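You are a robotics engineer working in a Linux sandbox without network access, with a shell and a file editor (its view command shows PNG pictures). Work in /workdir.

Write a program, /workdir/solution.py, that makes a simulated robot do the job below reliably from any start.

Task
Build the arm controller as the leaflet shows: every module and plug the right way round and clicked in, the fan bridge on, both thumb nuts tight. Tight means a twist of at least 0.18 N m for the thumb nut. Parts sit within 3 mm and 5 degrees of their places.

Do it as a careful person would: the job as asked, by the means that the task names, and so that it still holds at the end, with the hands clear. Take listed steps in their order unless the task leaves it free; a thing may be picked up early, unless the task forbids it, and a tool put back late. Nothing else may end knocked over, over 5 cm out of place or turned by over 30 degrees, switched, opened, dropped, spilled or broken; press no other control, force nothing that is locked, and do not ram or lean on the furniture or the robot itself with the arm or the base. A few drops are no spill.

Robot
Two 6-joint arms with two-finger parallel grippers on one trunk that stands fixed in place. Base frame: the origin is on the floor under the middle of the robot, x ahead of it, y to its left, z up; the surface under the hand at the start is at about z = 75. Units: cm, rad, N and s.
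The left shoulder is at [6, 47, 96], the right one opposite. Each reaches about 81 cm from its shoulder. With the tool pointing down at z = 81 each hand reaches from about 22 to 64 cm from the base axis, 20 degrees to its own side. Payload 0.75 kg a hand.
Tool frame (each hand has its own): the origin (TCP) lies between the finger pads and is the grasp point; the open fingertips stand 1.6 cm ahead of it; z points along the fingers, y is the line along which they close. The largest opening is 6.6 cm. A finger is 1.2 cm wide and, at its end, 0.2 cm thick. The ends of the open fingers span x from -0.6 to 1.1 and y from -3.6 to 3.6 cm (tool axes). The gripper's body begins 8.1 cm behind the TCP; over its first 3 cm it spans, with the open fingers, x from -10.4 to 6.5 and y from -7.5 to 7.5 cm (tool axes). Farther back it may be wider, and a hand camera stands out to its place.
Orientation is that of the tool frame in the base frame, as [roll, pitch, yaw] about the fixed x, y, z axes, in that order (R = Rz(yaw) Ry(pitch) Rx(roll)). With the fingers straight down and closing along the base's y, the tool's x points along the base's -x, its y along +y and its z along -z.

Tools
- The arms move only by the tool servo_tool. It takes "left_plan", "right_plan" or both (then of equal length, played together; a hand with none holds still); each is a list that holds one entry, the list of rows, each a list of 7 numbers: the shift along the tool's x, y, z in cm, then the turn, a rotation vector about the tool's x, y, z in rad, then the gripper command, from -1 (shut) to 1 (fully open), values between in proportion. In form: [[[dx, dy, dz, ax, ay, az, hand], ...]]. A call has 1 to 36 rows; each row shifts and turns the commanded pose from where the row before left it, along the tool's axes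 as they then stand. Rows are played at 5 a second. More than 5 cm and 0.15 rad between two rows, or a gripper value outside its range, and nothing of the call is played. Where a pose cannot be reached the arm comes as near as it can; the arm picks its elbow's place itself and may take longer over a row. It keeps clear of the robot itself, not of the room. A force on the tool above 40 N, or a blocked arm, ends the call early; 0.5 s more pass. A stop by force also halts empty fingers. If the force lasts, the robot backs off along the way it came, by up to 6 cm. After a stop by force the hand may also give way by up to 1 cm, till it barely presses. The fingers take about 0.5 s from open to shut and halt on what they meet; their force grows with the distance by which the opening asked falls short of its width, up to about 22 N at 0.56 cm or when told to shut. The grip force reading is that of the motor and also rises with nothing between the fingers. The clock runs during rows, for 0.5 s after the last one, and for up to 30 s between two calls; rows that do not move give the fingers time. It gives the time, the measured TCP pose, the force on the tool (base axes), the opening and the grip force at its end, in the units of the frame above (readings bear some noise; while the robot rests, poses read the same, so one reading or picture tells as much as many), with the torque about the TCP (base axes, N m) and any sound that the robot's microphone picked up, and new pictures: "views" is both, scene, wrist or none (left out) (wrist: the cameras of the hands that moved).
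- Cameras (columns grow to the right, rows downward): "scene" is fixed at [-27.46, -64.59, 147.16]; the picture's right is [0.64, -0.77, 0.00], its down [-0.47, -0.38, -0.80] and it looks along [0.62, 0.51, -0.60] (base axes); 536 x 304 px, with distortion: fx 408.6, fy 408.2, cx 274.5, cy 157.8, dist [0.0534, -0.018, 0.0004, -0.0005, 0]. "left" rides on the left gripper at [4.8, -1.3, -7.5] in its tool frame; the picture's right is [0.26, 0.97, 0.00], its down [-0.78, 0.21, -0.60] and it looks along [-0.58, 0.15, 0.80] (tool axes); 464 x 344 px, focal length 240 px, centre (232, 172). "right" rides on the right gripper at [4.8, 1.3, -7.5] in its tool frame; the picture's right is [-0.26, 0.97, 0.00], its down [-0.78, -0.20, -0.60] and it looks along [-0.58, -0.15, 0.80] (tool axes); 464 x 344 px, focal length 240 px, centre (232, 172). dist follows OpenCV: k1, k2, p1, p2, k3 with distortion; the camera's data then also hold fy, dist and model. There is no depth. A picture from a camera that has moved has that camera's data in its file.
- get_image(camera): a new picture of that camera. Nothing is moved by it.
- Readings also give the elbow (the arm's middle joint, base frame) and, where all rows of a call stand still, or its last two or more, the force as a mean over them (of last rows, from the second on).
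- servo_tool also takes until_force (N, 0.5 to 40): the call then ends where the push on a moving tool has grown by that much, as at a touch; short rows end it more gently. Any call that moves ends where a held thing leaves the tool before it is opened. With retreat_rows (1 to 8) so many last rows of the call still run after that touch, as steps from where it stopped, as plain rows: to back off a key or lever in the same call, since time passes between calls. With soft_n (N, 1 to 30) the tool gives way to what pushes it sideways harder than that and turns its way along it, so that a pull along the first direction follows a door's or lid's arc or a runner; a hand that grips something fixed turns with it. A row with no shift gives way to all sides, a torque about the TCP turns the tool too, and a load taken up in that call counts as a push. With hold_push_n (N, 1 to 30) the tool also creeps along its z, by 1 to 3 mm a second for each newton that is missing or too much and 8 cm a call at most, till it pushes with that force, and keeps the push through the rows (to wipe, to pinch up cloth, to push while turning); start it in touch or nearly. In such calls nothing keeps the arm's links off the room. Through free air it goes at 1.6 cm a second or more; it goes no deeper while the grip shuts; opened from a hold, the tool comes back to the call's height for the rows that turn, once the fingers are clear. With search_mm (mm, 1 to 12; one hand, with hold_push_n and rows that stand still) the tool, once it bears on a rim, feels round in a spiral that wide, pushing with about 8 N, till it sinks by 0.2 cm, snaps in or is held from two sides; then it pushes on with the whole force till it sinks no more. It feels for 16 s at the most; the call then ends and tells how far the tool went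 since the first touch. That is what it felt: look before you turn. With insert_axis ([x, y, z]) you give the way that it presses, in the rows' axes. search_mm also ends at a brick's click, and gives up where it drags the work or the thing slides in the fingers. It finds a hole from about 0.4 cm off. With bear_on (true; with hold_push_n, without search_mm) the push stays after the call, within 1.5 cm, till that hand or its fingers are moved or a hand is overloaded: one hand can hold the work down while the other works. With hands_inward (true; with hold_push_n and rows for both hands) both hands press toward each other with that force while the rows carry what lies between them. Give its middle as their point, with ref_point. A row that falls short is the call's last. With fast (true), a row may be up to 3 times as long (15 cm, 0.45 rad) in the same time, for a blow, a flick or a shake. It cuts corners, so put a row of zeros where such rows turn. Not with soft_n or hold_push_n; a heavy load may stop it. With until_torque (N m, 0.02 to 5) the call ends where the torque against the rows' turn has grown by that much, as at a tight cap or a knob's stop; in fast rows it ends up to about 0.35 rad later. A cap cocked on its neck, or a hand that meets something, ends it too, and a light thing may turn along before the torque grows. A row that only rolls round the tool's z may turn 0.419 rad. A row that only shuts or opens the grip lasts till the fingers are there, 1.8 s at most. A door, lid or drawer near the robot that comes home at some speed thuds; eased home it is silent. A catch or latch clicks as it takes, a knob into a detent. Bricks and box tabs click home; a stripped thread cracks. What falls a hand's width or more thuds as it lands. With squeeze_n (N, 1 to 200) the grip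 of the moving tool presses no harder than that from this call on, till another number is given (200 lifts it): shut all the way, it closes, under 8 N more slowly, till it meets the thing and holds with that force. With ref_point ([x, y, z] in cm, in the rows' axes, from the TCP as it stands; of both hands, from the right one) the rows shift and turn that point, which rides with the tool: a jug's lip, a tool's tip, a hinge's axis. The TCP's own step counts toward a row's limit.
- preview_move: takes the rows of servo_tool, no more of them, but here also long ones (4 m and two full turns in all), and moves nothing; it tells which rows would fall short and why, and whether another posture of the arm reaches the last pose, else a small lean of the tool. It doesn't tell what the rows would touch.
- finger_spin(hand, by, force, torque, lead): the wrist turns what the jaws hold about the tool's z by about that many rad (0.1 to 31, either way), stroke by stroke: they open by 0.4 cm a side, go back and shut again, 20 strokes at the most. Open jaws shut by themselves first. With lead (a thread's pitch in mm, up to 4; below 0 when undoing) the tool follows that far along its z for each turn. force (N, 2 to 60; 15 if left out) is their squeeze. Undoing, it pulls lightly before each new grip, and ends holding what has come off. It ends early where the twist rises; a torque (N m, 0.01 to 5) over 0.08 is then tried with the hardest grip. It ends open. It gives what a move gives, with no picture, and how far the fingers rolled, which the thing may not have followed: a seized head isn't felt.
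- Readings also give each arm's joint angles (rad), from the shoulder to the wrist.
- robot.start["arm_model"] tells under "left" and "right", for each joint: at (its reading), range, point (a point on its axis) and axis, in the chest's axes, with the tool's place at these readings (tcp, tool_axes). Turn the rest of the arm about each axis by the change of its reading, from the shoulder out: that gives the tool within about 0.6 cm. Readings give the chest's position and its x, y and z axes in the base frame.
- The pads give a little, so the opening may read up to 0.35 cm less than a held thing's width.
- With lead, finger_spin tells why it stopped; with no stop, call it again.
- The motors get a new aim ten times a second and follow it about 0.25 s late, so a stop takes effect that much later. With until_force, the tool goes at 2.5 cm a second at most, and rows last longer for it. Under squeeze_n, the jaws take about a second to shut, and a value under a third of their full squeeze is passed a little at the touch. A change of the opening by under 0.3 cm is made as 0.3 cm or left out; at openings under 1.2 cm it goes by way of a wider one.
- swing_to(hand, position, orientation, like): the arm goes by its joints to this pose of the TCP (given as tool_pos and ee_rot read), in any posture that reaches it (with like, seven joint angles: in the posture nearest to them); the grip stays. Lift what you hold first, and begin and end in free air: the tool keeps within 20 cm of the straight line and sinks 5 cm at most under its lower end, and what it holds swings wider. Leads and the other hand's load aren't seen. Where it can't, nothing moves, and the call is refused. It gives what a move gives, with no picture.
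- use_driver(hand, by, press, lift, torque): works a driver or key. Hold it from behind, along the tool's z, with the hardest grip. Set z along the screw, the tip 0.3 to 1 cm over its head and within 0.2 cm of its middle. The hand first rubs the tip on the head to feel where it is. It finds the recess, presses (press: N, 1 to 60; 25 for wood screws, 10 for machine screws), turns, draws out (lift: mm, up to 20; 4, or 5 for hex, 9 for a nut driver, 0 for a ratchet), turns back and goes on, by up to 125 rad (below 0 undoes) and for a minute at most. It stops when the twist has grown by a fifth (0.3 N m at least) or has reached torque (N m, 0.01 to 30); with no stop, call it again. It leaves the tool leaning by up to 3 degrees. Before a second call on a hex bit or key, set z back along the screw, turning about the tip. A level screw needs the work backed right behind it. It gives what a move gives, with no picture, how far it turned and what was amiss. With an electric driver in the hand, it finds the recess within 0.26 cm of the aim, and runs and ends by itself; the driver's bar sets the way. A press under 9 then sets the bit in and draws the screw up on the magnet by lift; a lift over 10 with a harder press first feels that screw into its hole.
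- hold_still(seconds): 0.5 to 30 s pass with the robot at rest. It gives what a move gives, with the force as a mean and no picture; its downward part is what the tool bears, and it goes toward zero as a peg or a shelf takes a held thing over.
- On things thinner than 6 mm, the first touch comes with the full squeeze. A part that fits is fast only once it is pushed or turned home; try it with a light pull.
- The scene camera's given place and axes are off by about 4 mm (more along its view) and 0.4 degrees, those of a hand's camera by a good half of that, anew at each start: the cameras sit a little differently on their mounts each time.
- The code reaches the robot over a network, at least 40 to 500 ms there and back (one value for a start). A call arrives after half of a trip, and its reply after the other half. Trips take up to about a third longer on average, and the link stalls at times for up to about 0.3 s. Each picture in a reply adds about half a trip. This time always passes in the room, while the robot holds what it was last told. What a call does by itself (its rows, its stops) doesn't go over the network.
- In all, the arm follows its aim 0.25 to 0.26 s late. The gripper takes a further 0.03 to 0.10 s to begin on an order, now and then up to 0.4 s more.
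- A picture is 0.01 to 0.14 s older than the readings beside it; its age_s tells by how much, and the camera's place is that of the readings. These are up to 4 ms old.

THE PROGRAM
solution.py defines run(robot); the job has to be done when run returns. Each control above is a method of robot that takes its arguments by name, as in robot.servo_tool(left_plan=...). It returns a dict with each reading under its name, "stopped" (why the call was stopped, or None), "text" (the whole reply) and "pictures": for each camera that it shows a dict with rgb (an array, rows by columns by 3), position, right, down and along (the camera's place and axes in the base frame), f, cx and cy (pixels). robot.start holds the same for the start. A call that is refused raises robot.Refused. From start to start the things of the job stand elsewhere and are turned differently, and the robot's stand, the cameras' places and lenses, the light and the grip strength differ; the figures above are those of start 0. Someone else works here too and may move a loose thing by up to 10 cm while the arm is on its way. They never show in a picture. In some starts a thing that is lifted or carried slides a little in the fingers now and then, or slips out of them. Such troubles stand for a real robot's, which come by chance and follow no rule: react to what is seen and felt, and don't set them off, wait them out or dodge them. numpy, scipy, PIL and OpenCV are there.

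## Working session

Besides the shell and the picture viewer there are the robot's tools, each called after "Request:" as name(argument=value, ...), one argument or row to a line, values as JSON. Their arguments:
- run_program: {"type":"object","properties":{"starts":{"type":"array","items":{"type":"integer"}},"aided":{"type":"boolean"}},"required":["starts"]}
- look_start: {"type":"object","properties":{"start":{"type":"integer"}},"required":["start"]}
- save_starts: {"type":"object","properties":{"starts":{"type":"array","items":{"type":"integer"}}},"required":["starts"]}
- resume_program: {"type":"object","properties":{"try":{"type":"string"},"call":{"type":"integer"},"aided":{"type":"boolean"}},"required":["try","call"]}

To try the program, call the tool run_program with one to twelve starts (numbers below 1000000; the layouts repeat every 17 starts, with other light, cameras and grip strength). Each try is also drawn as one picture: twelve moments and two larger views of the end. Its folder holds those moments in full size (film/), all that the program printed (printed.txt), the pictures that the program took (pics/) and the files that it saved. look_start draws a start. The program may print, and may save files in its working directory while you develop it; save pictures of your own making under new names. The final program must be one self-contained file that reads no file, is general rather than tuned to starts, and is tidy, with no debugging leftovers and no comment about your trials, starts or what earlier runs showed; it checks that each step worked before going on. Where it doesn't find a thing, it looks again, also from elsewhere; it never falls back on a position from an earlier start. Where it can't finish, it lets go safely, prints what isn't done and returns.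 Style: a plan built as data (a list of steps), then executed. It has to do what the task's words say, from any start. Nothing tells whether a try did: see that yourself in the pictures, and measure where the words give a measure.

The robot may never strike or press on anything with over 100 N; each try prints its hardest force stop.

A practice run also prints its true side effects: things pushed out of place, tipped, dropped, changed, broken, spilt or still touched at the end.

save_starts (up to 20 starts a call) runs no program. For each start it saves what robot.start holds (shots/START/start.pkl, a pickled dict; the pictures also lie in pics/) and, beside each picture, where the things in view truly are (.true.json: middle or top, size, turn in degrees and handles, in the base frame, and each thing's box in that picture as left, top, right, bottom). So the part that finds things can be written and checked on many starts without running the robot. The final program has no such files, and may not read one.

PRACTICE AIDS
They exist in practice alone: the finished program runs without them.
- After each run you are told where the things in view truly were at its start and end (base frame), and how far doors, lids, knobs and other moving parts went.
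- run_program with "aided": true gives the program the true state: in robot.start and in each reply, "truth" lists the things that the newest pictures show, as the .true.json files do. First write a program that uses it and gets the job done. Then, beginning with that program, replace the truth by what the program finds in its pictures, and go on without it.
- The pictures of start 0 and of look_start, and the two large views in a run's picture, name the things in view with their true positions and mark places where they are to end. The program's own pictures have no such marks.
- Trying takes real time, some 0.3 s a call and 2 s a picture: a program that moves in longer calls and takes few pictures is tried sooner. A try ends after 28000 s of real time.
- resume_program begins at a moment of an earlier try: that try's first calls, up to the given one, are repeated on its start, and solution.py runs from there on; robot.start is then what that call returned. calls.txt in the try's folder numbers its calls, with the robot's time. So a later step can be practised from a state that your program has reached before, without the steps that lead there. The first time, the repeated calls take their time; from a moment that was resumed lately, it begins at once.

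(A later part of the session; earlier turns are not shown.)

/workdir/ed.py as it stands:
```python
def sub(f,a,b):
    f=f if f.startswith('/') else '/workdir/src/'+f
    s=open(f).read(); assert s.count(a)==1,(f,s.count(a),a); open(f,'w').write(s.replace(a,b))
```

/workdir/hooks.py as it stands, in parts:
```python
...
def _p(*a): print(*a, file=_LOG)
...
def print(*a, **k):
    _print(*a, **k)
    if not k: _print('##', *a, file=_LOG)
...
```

```bash
cd /workdir && cat src/g_bench.py src/h_grasp.py
```

```text
# ---------------------------------------------------------------- what lies where

FLOOR = TABLE + TRAY_FLOOR
SAFE_HEIGHT, TRANSIT_HEIGHT = 108.0, FLOOR + 9.8  # of the tool: over all that stands near, and over the board
LYING_DOUBT = spreads(0.35, 0.35, 0.05, 0.003, 0.003, 0.12)
Sighting = namedtuple('Sighting', 'score share pose')


class Thing:
    """Its pose counts from its carrier's: a hand, the calibration (which has the board's pose) or nothing."""

    def __init__(self, kind):
        self.kind, self.name, self.shape = kind, kind.name, kind.shape
        self.lose()

    def lose(self):
        self.carrier, self.local, self.known = None, None, False

    def put(self, pose, carrier=None):
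        self.carrier, self.local, self.known = carrier, inverse(carrier.pose) @ pose if carrier else pose, True

    @property
    def pose(self):
        return self.carrier.pose @ self.local if self.carrier else self.local

    @property
    def body(self):
        return Body(self.shape, self.pose)

    @property
    def lying(self):
        return self.known and self.carrier is None


def gap(points, thing):
    """How near these points come to a thing when they are lowered from above."""
    local, (low, high) = apply(inverse(thing.pose), points)[:, None], thing.shape.boxes.transpose(1, 0, 2)
    beyond = np.maximum(np.maximum((low - local) * (1, 1, 0), local - high), 0)
    return float(np.sqrt((beyond ** 2).sum(2).min()))


def patches(view, mask, height):
    """The patches of a mask, largest first, each as points on the plane at that height."""
    count, labels, stats, _ = cv2.connectedComponentsWithStats(cv2.morphologyEx(
        mask.astype(np.uint8), cv2.MORPH_OPEN, np.ones((3, 3), np.uint8)))
    order = 1 + np.argsort(-stats[1:, cv2.CC_STAT_AREA])
    return [view.on_plane(np.argwhere(labels == i)[:, ::-1], height) for i in order if stats[i, cv2.CC_STAT_AREA] > 300]


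def outline(points):
    """Middle, size (short side first) and heading of the short side of the least rectangle round the points."""
    middle, size, angle = cv2.minAreaRect(points[:, :2].astype(np.float32))
    return np.array(middle), np.sort(size), np.radians(angle + 90 * (size[0] > size[1]))


class Bench:
    def __init__(self, robot):
        self.calibration = Calibration()
        self.arms = [Arm(robot, name, self.calibration) for name in SHOULDER]
        self.board, self.tray = (Thing(Kind(name, 1, 1, shape, []))
                                 for name, shape in (('board', board_shape()), ('tray', tray_shape())))
        self.parts = [Thing(kind) for kind in KIT for _ in range(kind.count)]
        self.focus = np.r_[np.mean([arm.read[:2, 3] for arm in self.arms], 0), FLOOR]
        self.calibrated, self.search_margin = [], 0

    def bodies(self, arm, without=()):
        things = [self.tray, self.board] + self.parts
        floor = [] if self.tray.known else [Body(BARE_FLOOR, shift(*self.focus))]
        return [thing.body for thing in things if thing.known and thing not in without] + floor + arm.fingers()

    def things_near(self, point, distance):
        return [thing for thing in [self.tray, self.board] + self.parts
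                if thing.known and norm((thing.pose[:3, 3] - point)[:2]) < thing.shape.radius + distance]

    # -------- getting about

    def use(self, arm):
        """Have this arm, and only this one, over the work."""
        for other in self.arms:
            if other is not arm:
                self.park(other)
        if arm.parked:
            arm.move(self.perch(arm), straight=False)
            arm.parked = False

    def perch(self, arm):
        outward = (self.focus if self.board.known else arm.pose[:3, 3]) - SHOULDER[arm.name]
        place = SHOULDER[arm.name][:2] + unit(outward[:2]) * min(norm(outward[:2]), 45.0)
        return shift(*place, SAFE_HEIGHT) @ turn(z=np.arctan2(outward[1], outward[0])) @ POINTING_DOWN

    def park(self, arm):
        if not arm.parked:
            self.travel(arm, self.perch(arm))
            arm.move(tool_pose(arm.name, PARKING_ANGLES[arm.name]), straight=False)
            arm.parked = True

    def travel(self, arm, goal):
        """Go up, across and down to goal; any large turn of the hand is made over the middle of the tray."""
        arm.rise(TRANSIT_HEIGHT - arm.pose[2, 3])
        above = shift(z=max(0.0, TRANSIT_HEIGHT - goal[2, 3])) @ goal
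        ways = []
        if self.tray.known and norm(to_vector(inverse(arm.pose) @ goal)[3:]) > 0.3:
            for pose in (arm.pose, above):
                x, y, z = apply(inverse(self.tray.pose), pose[:3, 3])
                inner = apply(self.tray.pose, (np.clip(x, -4, 4), np.clip(y, -12, 12), z))
                if norm(inner - pose[:3, 3]) > 2:
                    ways.append(arm.within_reach(frame(inner, pose[:3, :3])))
        arm.move(*ways, *([above, goal] if goal[2, 3] < TRANSIT_HEIGHT else [goal]))

    def look_at(self, target, distance, roll=0.0, arm=None):
        """Look at target with the given arm, else with the one that is better placed; None if it is out of reach."""
        arm = arm or min(self.arms, key=lambda arm: arm.vantage(target, distance, roll)[0] + 0.35 * arm.parked)
        if self.board.known:
            self.calibrate(arm)
        pose = arm.vantage(target, distance, roll)[1]
        if pose is None:
            return None
        self.use(arm)
        self.travel(arm, pose)
        return self.look(arm)

    # -------- the board and the tray

    def look(self, arm):
        """Take a picture and learn from the board, if it is in it, where the hand is."""
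        view = arm.picture()
        view.arm, view.shows_board = arm, self.board.known and self.register(arm, view)
        return view

    def fit_board(self, arm, view):
        built = [thing for thing in [self.board] + self.parts if thing.carrier is self.calibration]
        doubt = self.calibration.expected_error(arm)[0]
        scales = (2.0, 1.2, 0.7, 0.7) if arm in self.calibrated else (4.0, 3.0, 2.0, 1.2, 0.7, 0.7)
        return locate(view, self.bodies(arm, built), [thing.body for thing in built], arm.pose, doubt, scales)

    def register(self, arm, view):
        fit = self.fit_board(arm, view)
        seen = inverse(fit.motion @ self.board.pose) @ arm.pose
        as_expected = arm in self.calibrated and norm((inverse(self.board.pose) @ arm.pose - seen)[:3, 3]) < 0.3
        if fit.agreement < (0.4 if as_expected else 0.55):
            return False
        self.calibration.learn(arm, seen, fit.doubt)
        view.pose = arm.pose @ arm.mount
        return True

    def find_board(self):
        self.board.lose()
        targets = [self.focus + (x, y, 0) for y in (0, 18, -18) for x in (0, -12, 12)]
        for _ in range(14):
            view = targets and self.look_at(targets.pop(0), 33.0)
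            if not view:
                continue
            red, green, blue = blur(view.image, 1.5).transpose(2, 0, 1)
            for points in patches(view, (green > 1.35 * red) & (green > 1.12 * blue) & (green > 25), FLOOR + PCB_TOP)[:2]:
                middle, size, yaw = outline(points)
                if np.abs(size / PCB_SIZE - 1).max() < 0.2 and self.try_board(view, middle, yaw):
                    self.focus = self.board.pose[:3, 3]
                    return
                if size.max() < 1.3 * PCB_SIZE.max() and size.prod() > 25 and norm(middle - view.on_plane((232, 80), FLOOR)[:2]) > 2:
                    targets.insert(0, np.r_[middle, FLOOR])
        raise Setback('the board is nowhere to be seen')

    def try_board(self, view, middle, yaw):
        def agreement(yaw):
            self.calibration.place_board(middle, yaw)
            self.board.put(self.calibration.pose, self.calibration)
            return self.fit_board(view.arm, view).agreement

        agreement(max((yaw, wrap(yaw + np.pi)), key=agreement))
        if not self.register(view.arm, view):
            self.board.lose()
        return self.board.known

    def calibrate(self, arm):
        """Look at the board from three sides, once for each arm."""
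        if arm in self.calibrated:
            return
        self.use(arm)
        seen = 0
        for distance, roll in ((30.0, 0.0), (22.0, 1.1), (22.0, -1.1)):
            pose = arm.vantage(self.focus, distance, roll)[1]
            if pose is not None:
                self.travel(arm, pose)
                seen += self.look(arm).shows_board
        if seen < 2:
            self.board.lose()
            raise Setback(f'the {arm.name} hand does not see the board')
        self.calibrated.append(arm)

    def find_tray(self):
        """Gather the tray's blue from views round the board till it has the tray's size."""
        views, blue_points = [], []
        for distance, roll in ((30.0, 0.0), (36.0, 0.5), (36.0, -0.5)):
            for y in (0, 17, -17):
                view = self.look_at(apply(self.board.pose, (0, y, 0)), distance, roll)
                if view:
                    views.append(view)
                    red, green, blue = blur(view.image, 1.5).transpose(2, 0, 1)
                    for points in patches(view, (blue > 1.3 * red) & (green > 1.17 * red) & (blue > 1.06 * green) & (blue > 60), FLOOR):
                        distances = np.linalg.norm(points - self.focus, axis=1)
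                        blue_points += [points] * bool(distances.min() < 16 and distances.max() < 40)
            middle, size, yaw = outline(np.vstack(blue_points + [self.focus]))
            if np.abs(size - TRAY_SIZE).max() < 3.5:
                self.tray.put(shift(*middle, TABLE) @ turn(z=yaw))
                return views
        raise Setback('the tray is not to be made out')

    # -------- the loose parts

    def judge(self, view, others, body, doubt):
        """Fit a part's model to the picture; the score is above 0.6 for a good likeness."""
        origin = body.pose @ shift(*body.shape.middle)
        fit = locate(view, others, [body], origin, doubt, (1.5, 1.0, 0.7, 0.7))
        body = Body(body.shape, fit.motion @ body.pose)
        share, off_tint = appraise(view, others, body)
        score = (matches(view, others, [body], 1).max() + fit.agreement) / 2 - max(0.0, off_tint - 0.1)
        return Sighting(score, share, body.pose)

    def follow(self, view, part, least_share=0.7):
        """Correct a lying part's pose if the view should show it; lose the part if it is not there."""
        others, sight = self.bodies(view.arm, [part]), part.pose[:3, 3] - view.pose[:3, 3]
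        if norm(sight) < 38 and unit(sight)[2] < -0.6 and appraise(view, others, part.body)[0] > least_share:
            seen = self.judge(view, others, part.body, LYING_DOUBT)
            if seen.score > 0.42:
                part.put(seen.pose)
            else:
                part.lose()

    def ground(self, point):
        """The height of what is under a point."""
        on_tray = (np.abs(apply(inverse(self.tray.pose), point)[:2]) < TRAY_SIZE / 2).all()
        return FLOOR if on_tray else TABLE

    def identify(self, view, place):
        """The kind of part that best explains what is seen at a place, and the sighting."""
        others, best = self.bodies(view.arm), (None, Sighting(0.0, 0.0, None))
        for kind in KIT:
            start = shift(*place) @ turn(z=heading(self.board.pose))
            share, off_tint = appraise(view, others, Body(kind.shape, start))
            if share < 0.4 or off_tint > 0.55:
                continue
            steps = 4 * int(np.ceil(1.75 * kind.shape.radius))
            yaws = np.arange(steps // kind.symmetry if kind.symmetry else 1) * 2 * np.pi / steps
            trials = [(*search(view, others, [Body(kind.shape, pose)], pose, spreads(0.4, 0.4, 0, 0, 0, 0)), pose)
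                      for pose in (start @ turn(z=yaw) for yaw in yaws)]
            motion, _, pose = max(trials, key=lambda trial: trial[1])
            seen = self.judge(view, others, Body(kind.shape, pose @ from_vector(motion)), spreads(0.2, 0.2, 0.02, 0.002, 0.002, 0.2))
            if seen.share > 0.65 and seen.score > best[1].score:
                best = kind, seen
        return best

    def take_stock(self, view):
        """Follow the lying parts, and seek the missing ones in the spots of the picture that nothing explains."""
        for part in self.parts:
            if part.lying:
                self.follow(view, part)
        for pixel in odd_spots(view, self.bodies(view.arm)):
            missing = [part for part in self.parts if not part.known]
            if not missing:
                break
            place = view.on_plane(pixel, FLOOR + 1.2)
            place[2] = self.ground(place)
            outside = np.abs(apply(inverse(self.tray.pose), place)[:2]) - TRAY_SIZE / 2
            taken = any(gap(place[None], part) < 0.3 for part in self.parts + [self.board] if part.known and part.carrier is not view.arm)
            if outside.max() < self.search_margin and not taken:
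                kind, seen = self.identify(view, place)
                part = next((part for part in missing if part.kind is kind), None)
                if part and seen.score > 0.62:
                    part.put(seen.pose)

    def find_parts(self, wanted):
        """Look over the tray, and then beside it, from one place after another till these parts are known."""
        vantages = [(x, y, distance, roll, margin)
                    for x, distance, roll, margin in ((0, 30, 0, 0), (5, 26, 0.5, 0), (-5, 26, -0.5, 10), (0, 30, -1.0, 10), (0, 30, 1.0, 10))
                    for y in (0, 16, -16)]
        for x, y, distance, roll, self.search_margin in vantages:
            if all(part.known for part in wanted):
                break
            view = self.look_at(apply(self.tray.pose, (x, y, TRAY_FLOOR)), distance, roll)
            if view:
                self.take_stock(view)
        self.search_margin = 0

    def survey(self, wanted):
        """See to it that the board, the tray and these parts are known."""
        if not self.board.known:
            self.find_board()
        if not self.tray.known:
            for view in self.find_tray():
                self.take_stock(view)
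        self.find_parts(wanted)


# ---------------------------------------------------------------- choosing a hand and a grip

Hold = namedtuple('Hold', 'arm grip width tilt')  # grip is the tool's pose in the part's axes
TILTS = (0.0, 0.12, -0.12, 0.24, -0.24, 0.36, -0.36, 0.47, -0.47)
PICK_PLAY, RELEASE_PLAY = 1.5, 1.2                # how much wider than the part the jaws open
PLATFORM = (19.0, 83.2)                           # front and top of the robot's own deck
BOARD_MARKS = np.array([(x, y, PCB_TOP) for x in np.linspace(-5, 5, 6) for y in np.linspace(-8, 8, 9)])
FERRY_STRAIN, OFF_TRAY_STRAIN = 6.0, 5.0


def hand_points(opening):
    """Points on the outside of the fingers, the gripper's body and the wrist, in the tool's axes."""
    points = [(x, y, -8.1) for x in (-10.4, -2, 6.5) for y in (-7.5, 0, 7.5)]
    points += [(4.5 * np.cos(angle), 4.5 * np.sin(angle), -HAND) for angle in np.arange(8) * np.pi / 4]
    for side, finger in FINGERS.items():
        shank = np.linspace(finger.points[4:8], finger.points[:4], 20)
        middles = (shank + np.roll(shank, 1, 1)) / 2
        points += list(np.vstack([*shank, *middles, finger.points[8:]]) + (0, side * opening / 2, 0))
    return np.array(points)


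def holds(arms, kind):
    tip = FINGERTIP if kind.symmetry else FINGERTIP * (0, 0, 1)
    return [Hold(arm, shift(*point) @ turn(z=np.radians(angle + flip)) @ POINTING_DOWN @ turn(y=tilt) @ shift(*-tip), width, tilt)
            for arm in arms for point, angle, width in kind.grips for flip in (0, 180) for tilt in TILTS]


def strain(bench, part, hold, pose, play):
    """How awkward it is to hold a part at this pose: by stretch, tilt, crowding and reaching past the tray's ends."""
    tool = pose @ hold.grip
    q = hold.arm.angles_at(tool)
    if q is None:
        return np.inf
    points = apply(tool, hand_points(hold.width + play))
    low = points[points[:, 2] < FLOOR + 8]
    room = min(gap(low, thing) for thing in bench.things_near(tool[:3, 3], 8.0) if thing is not part)
    room = min(room, np.linalg.norm(np.maximum(points[:, ::2] - PLATFORM, 0), axis=1).min())
    overhang = np.abs(apply(inverse(bench.tray.pose), points)[:, 1]).max() - TRAY_SIZE[1] / 2 - 0.5
    excesses = np.array([(1.0 - q[2]) / 0.3, abs(hold.tilt) / 0.3, (0.5 - room) / 0.1, overhang])
    return float((np.maximum(excesses, 0) ** 2).sum())


def seat_strain(bench, part, hold, seat):
    """Strain at a seat on the board, where the camera should see the board and a nut needs room to roll."""
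    tool = bench.board.pose @ seat @ hold.grip
    roll = joint_angles(hold.arm.name, tool)[5]
    if not part.kind.symmetry and (hold.tilt or roll > 0.5):
        return np.inf
    x, y, z = apply(inverse(tool @ hold.arm.mount) @ bench.board.pose, BOARD_MARKS).T
    in_sight = ((np.abs(x) < 0.9 * z) & (y > -0.7 * z) & (y < -0.2 * z)).sum()
    return (strain(bench, part, hold, bench.board.pose @ seat, RELEASE_PLAY) + 4 * np.exp(-in_sight / 5)
            + (0 if part.kind.symmetry else 0.2 * (roll + np.pi)))


def free_spots(bench, part):
    """Poses where a part may be laid down, on the tray or just in front of it."""
    rim = np.array([(x, y, 0.5) for x in np.linspace(part.shape.low[0], part.shape.high[0], 4)
                    for y in np.linspace(part.shape.low[1], part.shape.high[1], 12)])
    for x in np.arange(-13.5, 13.6, 1.5):
        for y in np.arange(-22.5, 22.6, 1.5):
            place = apply(bench.tray.pose, (x, y, 0))
            spot = shift(*place[:2], bench.ground(place)) @ turn(z=heading(bench.board.pose))
            beyond = (np.abs(apply(inverse(bench.tray.pose) @ spot, rim)[:, :2]) - TRAY_SIZE / 2).max(1)
            in_front = beyond.min() > 1 and PLATFORM[0] + 8 < place[0] < bench.tray.pose[0, 3]
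            others = [thing for thing in bench.things_near(place, part.shape.radius + 1) if thing not in (part, bench.tray)]
            if (beyond.max() < -1 or in_front) and all(gap(apply(spot, rim), thing) > 0.7 for thing in others):
                yield spot


Route = namedtuple('Route', 'strain part hold seat spot')


def best_route(bench, part, seats):
    """The best way to bring a part to one of these seats: at once, or first to a spot where it is taken anew."""
    options = holds(bench.arms, part.kind)
    picks = np.array([strain(bench, part, hold, part.pose, PICK_PLAY) + hold.arm.parked for hold in options])
    places = np.array([[seat_strain(bench, part, hold, seat) for seat in seats] for hold in options])
    place = places.min(1)
    i = np.argmin(picks + place)
    best = Route(picks[i] + place[i], part, options[i], seats[places[i].argmin()], None)

    def cheapest(strains, spot, play, limit):
        choice = None
        for i in np.argsort(strains):
            if strains[i] >= limit:
                break
            total = strains[i] + strain(bench, part, options[i], spot, play)
            if total < limit:
                limit, choice = total, options[i]
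        return limit, choice

    if best.strain > picks.min() + place.min() + FERRY_STRAIN:
        for spot in free_spots(bench, part):
            detour = FERRY_STRAIN + (OFF_TRAY_STRAIN if spot[2, 3] < FLOOR else 0)
            onward, second = cheapest(place + detour, spot, PICK_PLAY, best.strain - picks.min())
            total, first = cheapest(picks + onward, spot, RELEASE_PLAY, best.strain if second else 0)
            if first:
                best = Route(total, part, first, None, spot)
    return best
```

```bash
cd /workdir && cat src/i_steps.py src/j_plan.py hooks.py build.py lg.sh
```

```text
# ---------------------------------------------------------------- handling a part

GRASP_DOUBT, SLIDE_DOUBT = spreads(0.06, 0.05, 0.04, 0.012, 0.01, 0.02), spreads(0.3, 0.08, 0.3, 0.02, 0.15, 0.03)
SOCKET_DEPTH, NUT_START, NUT_HOME = 0.6, 5.57, 5.04
GRIP_PUSH, FINGERTIP_PUSH = 25.0, 36.0
ROLL_LIMIT, TIGHT_READING = 2.7, 0.26


def offset(pose, other):
    """How far a pose lies from another sideways and upward, and by what angle."""
    way = to_vector(inverse(other) @ pose)
    return norm(way[:2]), way[2], norm(way[3:])


def check_way_round(bench, view, part):
    """Try a lying part's model turned the other ways round, and keep what fits best."""
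    if part.kind.symmetry:
        others = bench.bodies(view.arm, [part])
        turns = np.arange(4 // part.kind.symmetry) * np.pi / 2
        part.put(max(bench.judge(view, others, Body(part.shape, part.pose @ turn(z=yaw)), LYING_DOUBT) for yaw in turns).pose)


def pick_up(bench, part, hold):
    arm = hold.arm
    bench.calibrate(arm)
    bench.use(arm)
    arm.opening, planned = min(hold.width + PICK_PLAY, FULL_OPENING), part.pose
    gate = part.shape.high[2] - apply(hold.grip, FINGERTIP)[2]
    bench.travel(arm, shift(z=gate + 3.0) @ part.pose @ hold.grip)
    for height in (3.0, 0.6):
        arm.approach(shift(z=gate + height) @ part.pose @ hold.grip)
        view = bench.look(arm)
        bench.follow(view, part, 0.25)
        if height > 1:
            if part.known:
                check_way_round(bench, view, part)
            bench.take_stock(view)
        if not part.known or (np.array(offset(part.pose, planned)) > (1.5, 1.0, 0.4)).any():
            raise Setback(f'the {part.name} no longer lies as it did')
    arm.clicked = False
    if arm.ease(part.pose @ hold.grip, [FINGERTIP], gate, 0.0, 0.12) > 0.3:
        raise Setback(f'the fingers do not get down beside the {part.name}')
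    astray = to_vector(inverse(part.pose @ hold.grip) @ arm.pose) * (1, 0, 1, 0, 1, 0)
    arm.jaws(0.0)
    if not -0.7 < arm.width - hold.width < 1.0:
        raise Setback(f'the fingers missed the {part.name}')
    part.put(arm.pose @ inverse(hold.grip @ from_vector(astray)), arm)
    arm.load, part.grasped = part, part.local
    arm.withdraw(arm.pose, 0.3)


def look_in_hand(bench, arm):
    """Learn where the hand is and how its load sits in it. Returns whether the board was seen."""
    view, part = bench.look(arm), arm.load
    body, tip = Body(part.shape, arm.pose @ part.grasped), arm.pose @ shift(*FINGERTIP)
    firm, loose = (locate(view, bench.bodies(arm, [part]), [body], tip, doubt) for doubt in (GRASP_DOUBT, SLIDE_DOUBT))
    slid = loose.agreement > firm.agreement + 0.1
    _p('    firm %.2f' % firm.agreement, _vec(inverse(tip) @ firm.motion @ tip), 'loose %.2f' % loose.agreement, _vec(inverse(tip) @ loose.motion @ tip), 'SLID' * slid)
    part.put((loose if slid else firm).motion @ body.pose, arm)
    if slid:
        part.grasped = part.local
    return view.shows_board


def let_go(arm, leave=True):
    """Open the jaws and, to leave the part, lift the fingers clear of it."""
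    part, arm.load = arm.load, None
    arm.relax()
    part.put(part.pose)
    start = arm.pose
    arm.jaws(arm.width + RELEASE_PLAY)
    if leave:
        arm.withdraw(start, apply(part.pose, part.shape.points)[:, 2].max() - apply(start, FINGERTIP)[2] + 0.3)


def lay_down(bench, arm, spot):
    part = arm.load
    bench.travel(arm, shift(z=3.0) @ spot @ inverse(part.local))
    look_in_hand(bench, arm)
    arm.approach(shift(z=0.8) @ spot @ inverse(part.local))
    arm.clicked = False
    arm.ease(spot @ inverse(part.local), [part.local[:3, 3]], 0.3, 0.5, 0.2)
    let_go(arm)
    part.put(shift(*part.pose[:2, 3], spot[2, 3]) @ turn(z=heading(part.pose)))


def fetch(bench, name, seats):
    """Get a part of this name into a hand that can bring it to one of the seats. Returns that hand and that seat."""
    parts = [part for part in bench.parts if part.name == name and part.carrier is not bench.calibration]
    for _ in range(3):
        bench.survey(parts)
        routes = [best_route(bench, part, seats) for part in parts if part.known]
        route = min(routes, key=lambda route: route.strain, default=None)
        if route is None or not np.isfinite(route.strain):
            raise Setback(f'no {name} is to be found within reach')
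        pick_up(bench, route.part, route.hold)
        if route.spot is None:
            return route.hold.arm, route.seat
        lay_down(bench, route.hold.arm, route.spot)
    raise Setback(f'no grip brings the {name} to its place')


def enter(bench, arm, seat, gate, marks):
    """Lower the load onto its seat; marks are its points that must be centred before they pass the height gate."""
    part = arm.load

    def goal(height=0.0):
        return shift(z=height) @ bench.board.pose @ seat @ inverse(part.local)

    bench.travel(arm, goal(gate + 2.5))
    for miss in (0, 0, 0.1, -0.1, 0.2, -0.2):
        for height in (2.0, 0.6):
            arm.approach(goal(gate + height))
            if not look_in_hand(bench, arm):
                bench.board.lose()
                raise Setback('the board is not where it was')
            if arm.angles_at(goal()) is None:
                raise Setback(f'the {part.name} has shifted too far in the fingers')
        arm.clicked = False
        height = arm.ease(goal() @ shift(x=miss), apply(part.local, marks), gate, 0.3, guided=True)
        bench.calibration.board_was_touched()
        if height < gate - 0.2 or arm.clicked:
            return
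        arm.relax()
        arm.withdraw(arm.pose, 0.3)
    raise Setback(f'the {part.name} does not go in')


def inspect(bench, arm, part, seat, doubt):
    """Look at a part on the board and fix it there. Returns its offset from the seat."""
    view = bench.look(arm)
    seen = bench.judge(view, bench.bodies(arm, [part]), Body(part.shape, bench.board.pose @ seat), doubt)
    if seen.score < 0.42:
        part.lose()
        raise Setback(f'the {part.name} is not to be seen in its place')
    part.put(seen.pose, bench.calibration)
    return offset(part.local, seat)


def push_on_top(bench, arm, part):
    """Press a part that stands in its socket with the shut fingertips."""
    grip = inverse(part.pose) @ arm.pose
    point = (*part.kind.grips[0][0][:2], part.shape.high[2])
    goal = part.pose @ frame(point, grip[:3, :3]) @ shift(*-FINGERTIP)
    arm.rise(goal[2, 3] + 2.0 - arm.pose[2, 3])
    arm.jaws(0.0)
    arm.approach(shift(z=2.0) @ goal)
    bench.look(arm)
    arm.approach(shift(z=0.6) @ goal)
    arm.clicked = False
    arm.ease(goal, [FINGERTIP], 0.0, 0.6, 0.1)
    arm.press(FINGERTIP_PUSH)
    arm.relax()
    arm.withdraw(arm.pose, 0.4)
    bench.calibration.board_was_touched()
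    return arm.clicked


def mend_latches(bench, arm):
    """For each latch that was heard to let go, press the nearest parts till one of them clicks again."""
    for _ in range(3):
        if arm.pops:
            place = arm.pops.pop()
            fitted = [part for part in bench.parts if part.carrier is bench.calibration and gap(place[None], part) < 4]
            any(push_on_top(bench, arm, part) for part in sorted(fitted, key=lambda part: gap(place[None], part)))


# ---------------------------------------------------------------- the steps

def look_over_kit(bench):
    bench.survey(bench.parts)


def plug_in(bench, name, socket):
    x, y, size_x, size_y = SOCKETS[socket]
    arm, seat = fetch(bench, name, [shift(x, y, PCB_TOP)])
    part = arm.load
    enter(bench, arm, seat, SOCKET_DEPTH, [(0, -size_y / 2, 0), (0, size_y / 2, 0)])
    arm.press(GRIP_PUSH)
    let_go(arm)
    arm.rise(2.0)
    doubt = spreads(0.05, 0.05, 0.3, 0.03, 0.03, 0.03)
    aside, up, angle = inspect(bench, arm, part, seat, doubt)
    clicked = arm.clicked
    if not clicked or up > 0.25:
        clicked |= push_on_top(bench, arm, part)
        arm.rise(2.0)
        aside, up, angle = inspect(bench, arm, part, seat, doubt)
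    mend_latches(bench, arm)
    if not clicked or aside > 0.25 or up > 0.25 or angle > 0.09:
        part.put(part.pose @ turn(z=np.pi * (part.kind.symmetry == 2)))
        raise Setback(f'the {name} has not clicked home')


def lay_on_studs(bench, name):
    studs = np.array(list(STUDS.values()))
    arm, seat = fetch(bench, name, [shift(*studs.mean(0), POST_TOP)])
    part = arm.load
    enter(bench, arm, seat, STUD_TOP - POST_TOP, np.c_[studs - studs.mean(0), (0, 0)])
    let_go(arm)
    arm.rise(3.0)
    aside, up, angle = inspect(bench, arm, part, seat, spreads(0.15, 0.15, 0.4, 0.03, 0.03, 0.02))
    if aside > 0.25 or up > 0.3 or angle > 0.05:
        part.put(part.pose)
        raise Setback(f'the {name} does not lie flat on its posts')


def take_nut_anew(bench, arm, nut, stud):
    """Let go, roll the hand back and take the nut on the tool's axis. Returns the nut's height."""
    let_go(arm, leave=False)
    seat = shift(*stud, np.clip(apply(inverse(bench.board.pose), nut.pose[:3, 3])[2], NUT_HOME, NUT_START))
    nut.put(bench.board.pose @ seat, bench.calibration)
    arm.unroll(-ROLL_LIMIT)
    bench.calibration.board_was_touched()
    inspect(bench, arm, nut, seat, spreads(0.04, 0.04, 0.2, 0.01, 0.01, 0.001))
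    goal = nut.pose @ shift(*nut.kind.grips[0][0]) @ turn(z=heading(inverse(nut.pose) @ arm.pose @ POINTING_DOWN))
    goal = goal @ POINTING_DOWN @ shift(z=-FINGERTIP[2])
    arm.centre(goal, (0, 0, FINGERTIP[2]))
    arm.jaws(0.0)
    height = nut.local[2, 3]
    nut.put(nut.pose, arm)
    arm.load, nut.grasped = nut, nut.local
    return height


def screw_on(bench, name, stud):
    seats = [shift(*STUDS[stud], NUT_START) @ turn(z=yaw) for yaw in np.arange(8) * np.pi / 4]
    arm, seat = fetch(bench, name, seats)
    nut = arm.load
    enter(bench, arm, seat, STUD_TOP - NUT_START, [(0, 0, 0)])
    for stroke in range(16):
        arm.clicked = False
        if stroke < 2:
            arm.press(10.0)
        stopped = arm.roll(ROLL_LIMIT - arm.angles[5], nut.local[:3, 3], until_torque=0.14)
        height = take_nut_anew(bench, arm, nut, STUDS[stud])
        if stopped and height < NUT_HOME + 0.25 and arm.wring(nut.local[:3, 3], TIGHT_READING):
            let_go(arm)
            arm.rise(2.0)
            inspect(bench, arm, nut, shift(*STUDS[stud], NUT_HOME), spreads(0.04, 0.04, 0.2, 0.01, 0.01, 0.001))
            return
    raise Setback(f'the {name} does not come tight')


# ---------------------------------------------------------------- the job

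PLAN = [
    ('looking over the kit', look_over_kit),
    ('the processor', plug_in, 'processor', 'processor'),
    ('the regulator', plug_in, 'regulator', 'regulator'),
    ('the relay', plug_in, 'relay', 'relay'),
    ('the BASE driver', plug_in, 'red driver', 'BASE'),
    ('the LIFT driver', plug_in, 'yellow driver', 'LIFT'),
    ('the GRIP driver', plug_in, 'white driver', 'GRIP'),
    ('the inner terminal plug', plug_in, 'terminal plug', 'inner terminal'),
    ('the outer terminal plug', plug_in, 'terminal plug', 'outer terminal'),
    ('the fan bridge', lay_on_studs, 'fan bridge'),
    ('the first thumb nut', screw_on, 'thumb nut', 'first stud'),
    ('the second thumb nut', screw_on, 'thumb nut', 'second stud'),
]
ATTEMPTS = 4


def free_hands(bench):
    """Lay down what a hand still holds, and lift the hand clear."""
    for arm in bench.arms:
        part = arm.load
        if part and arm.width < 0.4:
            arm.load = None
            part.lose()
        elif part:
            arm.relax()
            hold = Hold(arm, inverse(part.local), arm.width, 0.0)
            lay_down(bench, arm, min(free_spots(bench, part), key=lambda spot: strain(bench, part, hold, spot, PICK_PLAY)))
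        if not arm.parked:
            arm.relax()
            arm.rise(TRANSIT_HEIGHT - arm.pose[2, 3])


def carry_out(bench, action, arguments):
    for attempt in range(ATTEMPTS):
        try:
            if attempt:
                free_hands(bench)
            action(bench, *arguments)
            return True
        except Setback as setback:
            print(f'setback: {setback}')
    return False


def run(robot):
    bench = Bench(robot)
    to_do = list(PLAN)
    while to_do and carry_out(bench, to_do[0][1], to_do[0][2:]):
        to_do.pop(0)
    if to_do:
        free_hands(bench)
    for arm in bench.arms:
        bench.park(arm)
    print('not done: ' + ', '.join(step[0] for step in to_do) if to_do else 'the controller is built')


# ================================================================ development hooks
import pickle as _pk, time as _tm, sys as _sys
np.set_printoptions(precision=2, suppress=True, linewidth=200)
_LOG = open('log.txt', 'w', buffering=1); _V = []; _S = dict(bench=None, calls=0, t=0)
def _p(*a): print(*a, file=_LOG)
def _vec(T): v = to_vector(T); return np.r_[v[:3] * 10, np.degrees(v[3:])].round(1)
def _wrap(owner, name, after=None, before=None):
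    f = owner[name] if isinstance(owner, dict) else getattr(owner, name)
    def g(*a, **k):
        s = before(*a, **k) if before else None
        r = f(*a, **k)
        if after: after(r, s, *a, **k)
        return r
    owner.__setitem__(name, g) if isinstance(owner, dict) else setattr(owner, name, g)
def _looked(v, s, b, arm):
    _V.append(dict(f=v.focal, c=v.centre, pose=v.pose, tool=arm.pose, w=arm.width, arm=arm.name, board=b.calibration.pose,
                   things=[(t.name, t.pose if t.known else None) for t in [b.tray, b.board] + b.parts]))
    _S['view'] = v
def _refresh(*a, **k):
    b = _S['bench']
    if _V: _V[-1]['things'] = [(t.name, t.pose if t.known else None) for t in [b.tray, b.board] + b.parts]
def _noted(r, s, arm, reply):
    _S['t'] = reply.get('time_s', 0); _S['calls'] += 1
    if _S['t'] > _S.get('cap', 1500): raise SystemError('dev time cap')
    x = [l for l in reply['text'].split('\n') if not l.startswith(('left_', 'right_', 'chest', 'time')) and l.strip() and 'joints allow' not in l]
    if x and reply is not arm.robot.start: _p('      !', _S['calls'], x, 'F', arm.force, 'T', arm.twist)
_G = globals()
_wrap(Bench, '__init__', lambda r, s, b, robot: _S.update(bench=b))
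_wrap(Bench, 'look', _looked)
_wrap(Bench, 'fit_board', lambda r, s, b, arm, v: _p('  look %d %s board %.2f' % (len(_V), arm.name, r.agreement), _vec(inverse(arm.pose) @ r.motion @ arm.pose), 'sd', (np.sqrt(np.diag(r.doubt)) * [10, 10, 10, 57, 57, 57]).round(1)[:3]))
_wrap(Bench, 'judge', lambda r, s, b, v, o, body, d: _S.update(score=r.score, share=r.share))
_wrap(Bench, 'follow', lambda r, s, b, v, part, *a: (a or not part.known) and (_p('    follow', part.name, '%.2f %.2f' % (_S.get('score', 0), _S.get('share', 0)), _vec(inverse(s) @ part.pose) if part.known else 'LOST'), _refresh()), lambda b, v, part, *a: part.pose)
_wrap(Bench, 'take_stock', lambda r, s, b, v: ([_p('    found', p.name, _vec(inverse(b.board.pose) @ p.pose)) for p in s if p.known], _refresh()), lambda b, v: [p for p in b.parts if not p.known])
_wrap(_G, 'check_way_round', lambda r, s, b, v, part: abs(heading(inverse(s) @ part.pose)) > .3 and _p('    TURNED', part.name, _vec(inverse(s) @ part.pose)), lambda b, v, part: part.pose)
_wrap(_G, 'pick_up', lambda r, s, b, part, h: _p('  holds w %.2f' % h.arm.width, _vec(h.grip @ part.local)),
      lambda b, part, h: _p('pick', part.name, h.arm.name, 'yaw %.0f tilt %.2f' % (np.degrees(heading(h.grip @ turn(y=-h.tilt) @ POINTING_DOWN)), h.tilt), 'at', part.pose[:3, 3], 'call', _S['calls']) or _S.update(grip=h.grip))
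_wrap(_G, 'best_route', lambda r, s, b, part, seats: _p('  route', part.name, '%.1f' % r.strain, r.hold.arm.name, 'spot' if r.spot is not None else '', '' if r.spot is None else r.spot[:2, 3], '%.1fs' % (_tm.process_time() - s)), lambda *a: _tm.process_time())
_wrap(_G, 'look_in_hand', lambda r, s, b, arm: (_p('    in hand', _vec(_S['grip'] @ arm.load.local)), _refresh()))
_wrap(_G, 'inspect', lambda r, s, b, arm, part, seat, d: (_p('    inspect', part.name, '%.2f %.2f' % (_S['score'], _S['share']), _vec(inverse(seat) @ part.local)), _refresh()))
_wrap(Arm, 'note', _noted)
_wrap(Arm, 'ease', lambda r, s, arm, goal, pts, *a: _p('    ease %d steps, left %.2f' % (_S['calls'] - s, r), ((apply(arm.pose, pts) - apply(goal, pts)).mean(0)[:2] * 10).round(1), 'F', arm.force), lambda *a: _S['calls'])
_wrap(Arm, 'withdraw', lambda r, s, arm, start, h: _p('    withdraw %d steps' % (_S['calls'] - s), 'worst %.1f' % _S['worst']), lambda arm, start, h: _S.update(worst=0, line=apply(start, FINGERTIP)) or _S['calls'])
_wrap(Arm, 'nudge', lambda r, s, arm, *a, **k: 'line' in _S and _S.update(worst=max(_S['worst'], 10 * norm((apply(arm.pose, FINGERTIP) - _S['line'])[:2]))))
_wrap(Arm, 'press', lambda r, s, arm, l: _p('    press %d steps' % (_S['calls'] - s[0]), 'click' if arm.clicked else 'NO CLICK', 'F', arm.force, 'moved', ((arm.pose - s[1])[:3, 3] * 10).round(1)), lambda arm, l: (_S['calls'], arm.pose))
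_wrap(Arm, 'roll', lambda r, s, arm, angle, *a, **k: _p('    roll %.2f -> %.2f T %.3f' % (s[0], arm.angles[5], arm.twist), 'F', arm.force, 'w', arm.width, 'moved', ((arm.pose - s[1])[:3, 3] * 10).round(1)), lambda arm, *a, **k: (arm.angles[5], arm.pose))
_wrap(_G, 'carry_out', None, lambda b, action, args: _p('==', action.__name__, args, 't %.0f' % _S['t']))
_print, _run = print, run
def print(*a, **k):
    _print(*a, **k)
    if not k: _print('##', *a, file=_LOG)
def run(robot):
    try: _G.get('experiment', lambda robot: False)(robot) or _run(robot)
    except SystemError as e: print(e)
    finally: _pk.dump(_V, open('log.pkl', 'wb')); _print('cpu %.0f' % _tm.process_time(), 'looks', len(_V))
import glob,sys
text=''.join(open(f).read() for f in sorted(glob.glob('/workdir/src/*.py')))
if 'final' not in sys.argv: text+=open('/workdir/hooks.py').read()
for extra in sys.argv[1:]:
    if extra.endswith('.py'): text+=open(extra).read()
compile(text,'solution.py','exec'); open('/workdir/solution.py','w').write(text)
#!/bin/bash
# lg.sh run  : compact log
sed -E 's/"(left|right) joints allow[^"]*",? ?//' runs/$1*/log.txt | grep -v '! [0-9]* \[\] ' | sed -E 's/ +/ /g; s/\[ /[/g' | cut -c1-${2:-200}
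```

```bash
cd /workdir && cat dev.py drops.py t9.py fake.py t7.py lib.py ed.py ov.py x2.py; ls runs old
```

```text
from lib import *
import pickle,time,copy
def overlay(v,bodies,window=None,z=2,gamma=0.7):
    if window is None: window=(np.array([0,0]),v.size)
    im=cv2.resize((255*(v.crop(window)/255.)**gamma).astype(np.uint8),None,fx=z,fy=z,interpolation=cv2.INTER_CUBIC)
    w=View.__new__(View); w.__dict__.update(v.__dict__); w.focal=v.focal*z; w.centre=(v.centre+.5)*z-.5
    D=Drawing(w,bodies,(window[0]*z,window[1]*z),1); L=np.where(D.near>0,D.label,-1)
    e=np.zeros(L.shape,bool); e[1:]|=L[1:]!=L[:-1]; e[:,1:]|=L[:,1:]!=L[:,:-1]
    im[e]=(im[e]*0.45+np.array([255,0,255])*0.55).astype(np.uint8)
    return im
def vec(T): v=to_vector(T); return np.r_[v[:3]*10,np.degrees(v[3:])]
def load(run):
    out=[]
    import glob
    files=[f for f in sorted(glob.glob(f'/workdir/runs/{run}/pics/*.png'),key=lambda f:int(f.split('/')[-1].split('_')[0])) if '/000_' not in f]
    for d,f in zip(pickle.load(open(f'/workdir/runs/{run}/log.pkl','rb')),files):
        if 'rgb' not in d: d['rgb']=cv2.imread(f)[...,::-1]
        v=View(dict(rgb=d['rgb'],f=d['f'],cx=d['c'][0]+.5,cy=d['c'][1]+.5),d['pose']); v.d=d; out.append(v)
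    return out
from dev import *
SH={k.name:k.shape for k in KIT}; KD={k.name:k for k in KIT}; SH['board']=board_shape(); SH['tray']=tray_shape()
# run, first look after the drop, name, true middle
D=[('027_start23',9,'processor',(42.1,38.4,76.3)),('027_start23',14,'regulator',(47.2,10.3,76.0)),('027_start23',19,'relay',(43.8,3.6,76.2)),
('027_start23',24,'red driver',(29.3,37.6,76.5)),('027_start23',29,'yellow driver',(27.9,42.4,76.5)),('027_start23',34,'white driver',(34.0,36.5,76.3)),
('027_start23',44,'terminal plug',(30.0,1.9,76.5)),('027_start23',54,'thumb nut',(38.0,3.9,76.1)),('027_start23',59,'thumb nut',(34.9,-0.9,76.1)),
('027_start40',9,'processor',(42.8,36.1,76.3)),('027_start40',14,'regulator',(42.0,4.1,76.5)),('027_start40',19,'relay',(38.4,2.5,76.4)),
('027_start40',24,'red driver',(32.2,33.7,76.3)),('027_start40',29,'yellow driver',(41.3,39.3,76.3)),('027_start40',39,'terminal plug',(28.9,4.1,76.5)),
('027_start40',51,'thumb nut',(35.3,6.8,76.1)),('027_start40',56,'thumb nut',(35.5,-0.6,76.1)),('027_start6',53,'thumb nut',(38.5,0.3,76.7))]
RUN={r:load(r) for r in {d[0] for d in D}}
def place(v,m): return apply(v.d['board'],np.array(m)-(32.7,20,75.4))
def crop(v,p,r=40):
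    u=np.clip(v.project(p).astype(int),r,v.size-r); return (u-r,u+r)
if __name__=='__main__':
    from mont import mont
    ims=[]
    for run,i,n,m in D:
        for k in (1,2):
            v=RUN[run][i+k]; ims.append(overlay(v,[],crop(v,place(v,m),32),3))
    mont(ims,8,'v/a.png',1,[str(i//2) for i in range(len(ims))])
from drops import *
from mont import mont
import sys
LOOSE=spreads(0.2,0.2,0.15,0.15,0.15,0.2); FIRM=spreads(0.2,0.2,0.02,0.002,0.002,0.2)
def judge(view,others,body,doubt):
    origin=shift(*apply(body.pose,body.shape.middle))
    fit=locate(view,others,[body],origin,doubt,(1.5,1.0,0.7,0.7)); body=Body(body.shape,fit.motion@body.pose)
    share,off=appraise(view,others,body); m=matches(view,others,[body],1).max()
    return (m+fit.agreement)/2-max(0,off-.1),share,body.pose,m,fit.agreement
def others_of(v): return [Body(SH[n],p) for n,p in v.d['things'][:2]]+[Body(FINGERS[s],v.d['tool']@shift(y=s*v.d['w']/2)) for s in (-1,1)]
def ident(v,pl,kind):
    O=others_of(v); out=[]
    for i,poses in enumerate(postures(kind)):
        trials=[(*search(v,O,[Body(kind.shape,shift(*pl)@p)],shift(*pl),spreads(.4,.4,0,0,0,0)),p) for p in poses]
        mo,sc,p=max(trials,key=lambda t:t[1]); b=Body(kind.shape,shift(*pl)@from_vector(mo)@p)
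        if i==0: out.append(('U',judge(v,O,b,FIRM)))
        out.append((i,judge(v,O,b,LOOSE)))
    return out
if __name__=='__main__':
  ims=[];lab=[]
  for j,(run,i,n,m) in enumerate(D):
    for k in (0,1,2):
        v=RUN[run][i+k]; p=place(v,m); pl=np.r_[p[:2],75.0 if j==1 else 75.4]
        if appraise(v,others_of(v),Body(SH[n],shift(*pl)))[0]<.7: continue
        t=time.process_time(); out=ident(v,pl,KD[n]); b=max(out,key=lambda o:o[1][0])
        print(j,k,n[:9],'best',b[0],'slant %.0f'%np.degrees(slant(b[1][2])),'dz %.1f'%(10*(apply(b[1][2],SH[n].middle)[2]-p[2])),' '.join('%s:%.2f'%(a,r[0]) for a,r in out),'%.1fs'%(time.process_time()-t))
        ims.append(overlay(v,[Body(SH[n],b[1][2])],crop(v,p,32),2)); lab.append(f'{j}.{k}')
  mont(ims,11,'v/a.png',1,lab)
# a stand-in robot that only integrates rows and repeats a stored picture: catches slips of the pen
from lib import *
import pickle
class Fake:
    Refused=RuntimeError
    def __init__(s,n=0):
        s.start=pickle.load(open(f'/workdir/shots/{n}/start.pkl','rb')); s.r=dict(s.start); s.r['stopped']=None; s.r.setdefault('text','')
    def servo_tool(s,**k):
        for h in ('left','right'):
            if h+'_plan' in k:
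                T=frame(s.r[h+'_tool_pos'],Rotation.from_euler('xyz',s.r[h+'_ee_rot']).as_matrix())
                for row in k[h+'_plan'][0]: T=T@from_vector(np.array(row[:6]))
                s.r[h+'_tool_pos']=T[:3,3]; s.r[h+'_ee_rot']=Rotation.from_matrix(T[:3,:3]).as_euler('xyz')
        return dict(s.r)
    def get_image(s,camera): return dict(s.r)
# planner on the nominal layouts
from dev import *
import fake,sys
REL={'fan bridge':[(10.5,0)],'processor':[(8.8,18)],'regulator':[(9.8,-14)],'relay':[(9.8,-21)],'red driver':[(2.3,13.5)],'yellow driver':[(2.3,20.5)],'white driver':[(-4.2,13.5)],'terminal plug':[(-4.7,-13.5),(-4.7,-20.5)],'thumb nut':[(2.5,-13.5),(2.5,-20.5)]}
for c in eval(sys.argv[1]):
    b=Bench(fake.Fake()); b.calibration.place_board(c,0); b.board.put(b.calibration.pose,b.calibration); B=b.board.pose; b.tray.put(B@shift(2.8,0,-.4)); R={k:list(v) for k,v in REL.items()}
    for p in b.parts: p.put(B@shift(*R[p.name].pop(0)))
    b.arms[1].parked=True; t=time.time(); out=[]
    for step in PLAN[1:]:
        name=step[2]
        seats=[shift(*SOCKETS[step[3]][:2],PCB_TOP)] if step[1] is plug_in else [shift(.83,0,POST_TOP)] if step[1] is lay_on_studs else [shift(*STUDS[step[3]],NUT_START)@turn(z=y) for y in np.arange(8)*np.pi/4]
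        for leg in range(3):
            r=min((best_route(b,p,seats) for p in b.parts if p.name==name and p.lying),key=lambda r:r.strain); h=r.hold
            out.append('%s %s%.0f/%.2f %.0f%s'%(name[:5],h.arm.name[0].upper(),np.degrees(heading(h.grip@turn(y=-h.tilt)@POINTING_DOWN)),h.tilt,r.strain,'' if r.spot is None else ' >%s'%(r.spot[:2,3]-c).round()))
            for a in b.arms: a.parked=a is not h.arm
            if r.spot is None: r.part.put(B@r.seat,b.calibration); break
            r.part.put(r.spot)
    print(c,'%.0fs'%(time.time()-t),'; '.join(out))
import glob
for _f in sorted(glob.glob('/workdir/src/[a-y]_*.py')): exec(compile(open(_f).read(),_f,'exec'))
np.set_printoptions(precision=2,suppress=True,linewidth=200)
def sub(f,a,b):
    f=f if f.startswith('/') else '/workdir/src/'+f
    s=open(f).read(); assert s.count(a)==1,(f,s.count(a),a); open(f,'w').write(s.replace(a,b))
# ov.py run look name[,name] ... : overlays of looks round a thing
from dev import *
from mont import mont
import sys,glob
run=glob.glob(f'/workdir/runs/{sys.argv[1]}*')[0].split('/')[-1]
V=load(run); SH={k.name:k.shape for k in KIT}; SH['board']=board_shape(); SH['tray']=tray_shape()
def bodies(v): return [Body(SH[n],p) for n,p in v.d['things'] if p is not None]+[Body(FINGERS[s],v.d['tool']@shift(y=s*v.d['w']/2)) for s in (-1,1)]
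if __name__=='__main__':
    ims=[];lab=[]; mode=sys.argv[2]; z=int(sys.argv[3])
    for a in sys.argv[4:]:
        v=V[int(a)]
        w=None if mode=='full' else (np.array([150,100]),np.array([330,270])) if mode=='hand' else tuple(np.array(list(map(int,mode.split(',')))).reshape(2,2))
        ims+= [overlay(v,[],w,z),overlay(v,bodies(v),w,z)]; lab+=[a,a]
    mont(ims,2 if mode=='full' else 4,'v/a.png',1,lab)

import os
def experiment(robot):
    start = int(os.getcwd().split('start')[-1])
    if start not in (6, 105, 23, 40): return False
    bench = Bench(robot); look_over_kit(bench); arm = bench.arms[0]
    rng = np.random.default_rng(start)
    def show(place):
        for d, roll in ((20, 0), (16, 0.9), (16, -0.9)):
            bench.look_at(place, d, roll, arm)
    if start in (6, 105):
        names = ['thumb nut', 'terminal plug']
        for i in range(30):
            if _S['t'] > 1200: break
            part = next((p for p in bench.parts if p.name == names[i % 2] and p.known), None)
            if part is None: continue
            arm = min(bench.arms, key=lambda a: norm(SHOULDER[a.name] - part.pose[:3, 3]))
            hold = min(holds([arm], part.kind), key=lambda h: strain(bench, part, h, part.pose, PICK_PLAY) + 0.1 * abs(joint_angles(arm.name, part.pose @ h.grip)[5]))
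            if i % 4 == 2: hold = hold._replace(grip=hold.grip @ shift(x=-0.3, z=0.25)); _p('DEEP')
            spot = part.pose
            try:
                pick_up(bench, part, hold)
                bench.travel(arm, shift(2, 0, 7) @ arm.pose); look_in_hand(bench, arm)
                lay_down(bench, arm, spot)
            except Setback as s:
                print('setback', i, s); free_hands(bench); show(spot[:3, 3]); bench.take_stock(_S['view'])
    else:
        for part in bench.parts:
            try:
                if not part.known: continue
                hold = min(holds([arm], part.kind), key=lambda h: strain(bench, part, h, part.pose, PICK_PLAY))
                spot = part.pose
                pick_up(bench, part, hold)
                arm.rise(6)
                try: arm.move(shift(*arm.pose[:3, 3]) @ turn(*(rng.normal(size=2) * (0.1 if part.name == 'fan bridge' else 0.3)).clip(-.5, .5)) @ frame(axes=arm.pose[:3, :3]))
                except Setback: pass
                arm.load = None; arm.jaws(5.0); part.lose(); _p('DROPPED', part.name)
                show(spot[:3, 3])
            except Setback as s:
                print('setback', s); free_hands(bench)
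        for y in (0, 16, -16): bench.look_at(apply(bench.tray.pose, (0, y, 0)), 28, 0, arm)
    return True
old:
dev.py
src
src_027

runs:
002_start0
004_start105
005_start105
006_start105
007_start105
008_start105
009_start105
010_start105
011_start105
012_start105
013_start105
014_start105
015_start105
016_start105
017_start105
018_start105
019_start105
020_start105
021_start105
022_start1
022_start12
022_start2
022_start5
022_start6
022_start7
023_start5
024_start1
024_start12
024_start2
024_start22
024_start6
024_start7
025_start6
026_start6
027_start0
027_start1
027_start105
027_start12
027_start23
027_start3
027_start40
027_start5
027_start6
027_start7
027_start8
027_start9
```

```bash
cd /workdir && python3 - <<'E'
from ed import sub
H='/workdir/hooks.py'
sub(H,"lambda r, s, arm, goal, pts, *a: _p('    ease","lambda r, s, arm, goal, pts, *a, **k: _p('    ease")
sub(H,"'F', arm.force), lambda *a: _S['calls'])","'F', arm.force), lambda *a, **k: _S['calls'])")
sub(H,"""        s = before(*a, **k) if before else None
        r = f(*a, **k)
        if after: after(r, s, *a, **k)
""","""        s = None
        try: s = before(*a, **k) if before else None
        except SystemError: raise
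        except Exception as e: _p('HOOK', name, repr(e))
        r = f(*a, **k)
        try: after and after(r, s, *a, **k)
        except SystemError: raise
        except Exception as e: _p('HOOK', name, repr(e))
""")
sub(H,"""    except SystemError as e: print(e)
""","""    except SystemError as e: print(e)
    except Exception as e:
        import traceback; _p(traceback.format_exc()); print('CRASH', repr(e)[:200])
""")
sub(H,"_S.get('cap', 1500)","_S.get('cap', 1900)")
E
python3 build.py && export OMP_NUM_THREADS=1 && python3 -c "
import solution" && rm -f log.txt && python3 t7.py "[(32.7,20)]" && tail -5 solution.py
```

```text
(32.7, 20) 1s proce L-90/0.00 0; regul L90/0.00 0; relay L90/0.36 5; red d L0/0.00 0; yello L0/0.00 7; white L180/0.00 0; termi L90/0.00 0; termi L90/0.12 1; fan b L0/0.00 0; thumb L90/0.00 1; thumb L90/0.00 3
    try: _G.get('experiment', lambda robot: False)(robot) or _run(robot)
    except SystemError as e: print(e)
    except Exception as e:
        import traceback; _p(traceback.format_exc()); print('CRASH', repr(e)[:200])
    finally: _pk.dump(_V, open('log.pkl', 'wb')); _print('cpu %.0f' % _tm.process_time(), 'looks', len(_V))
```

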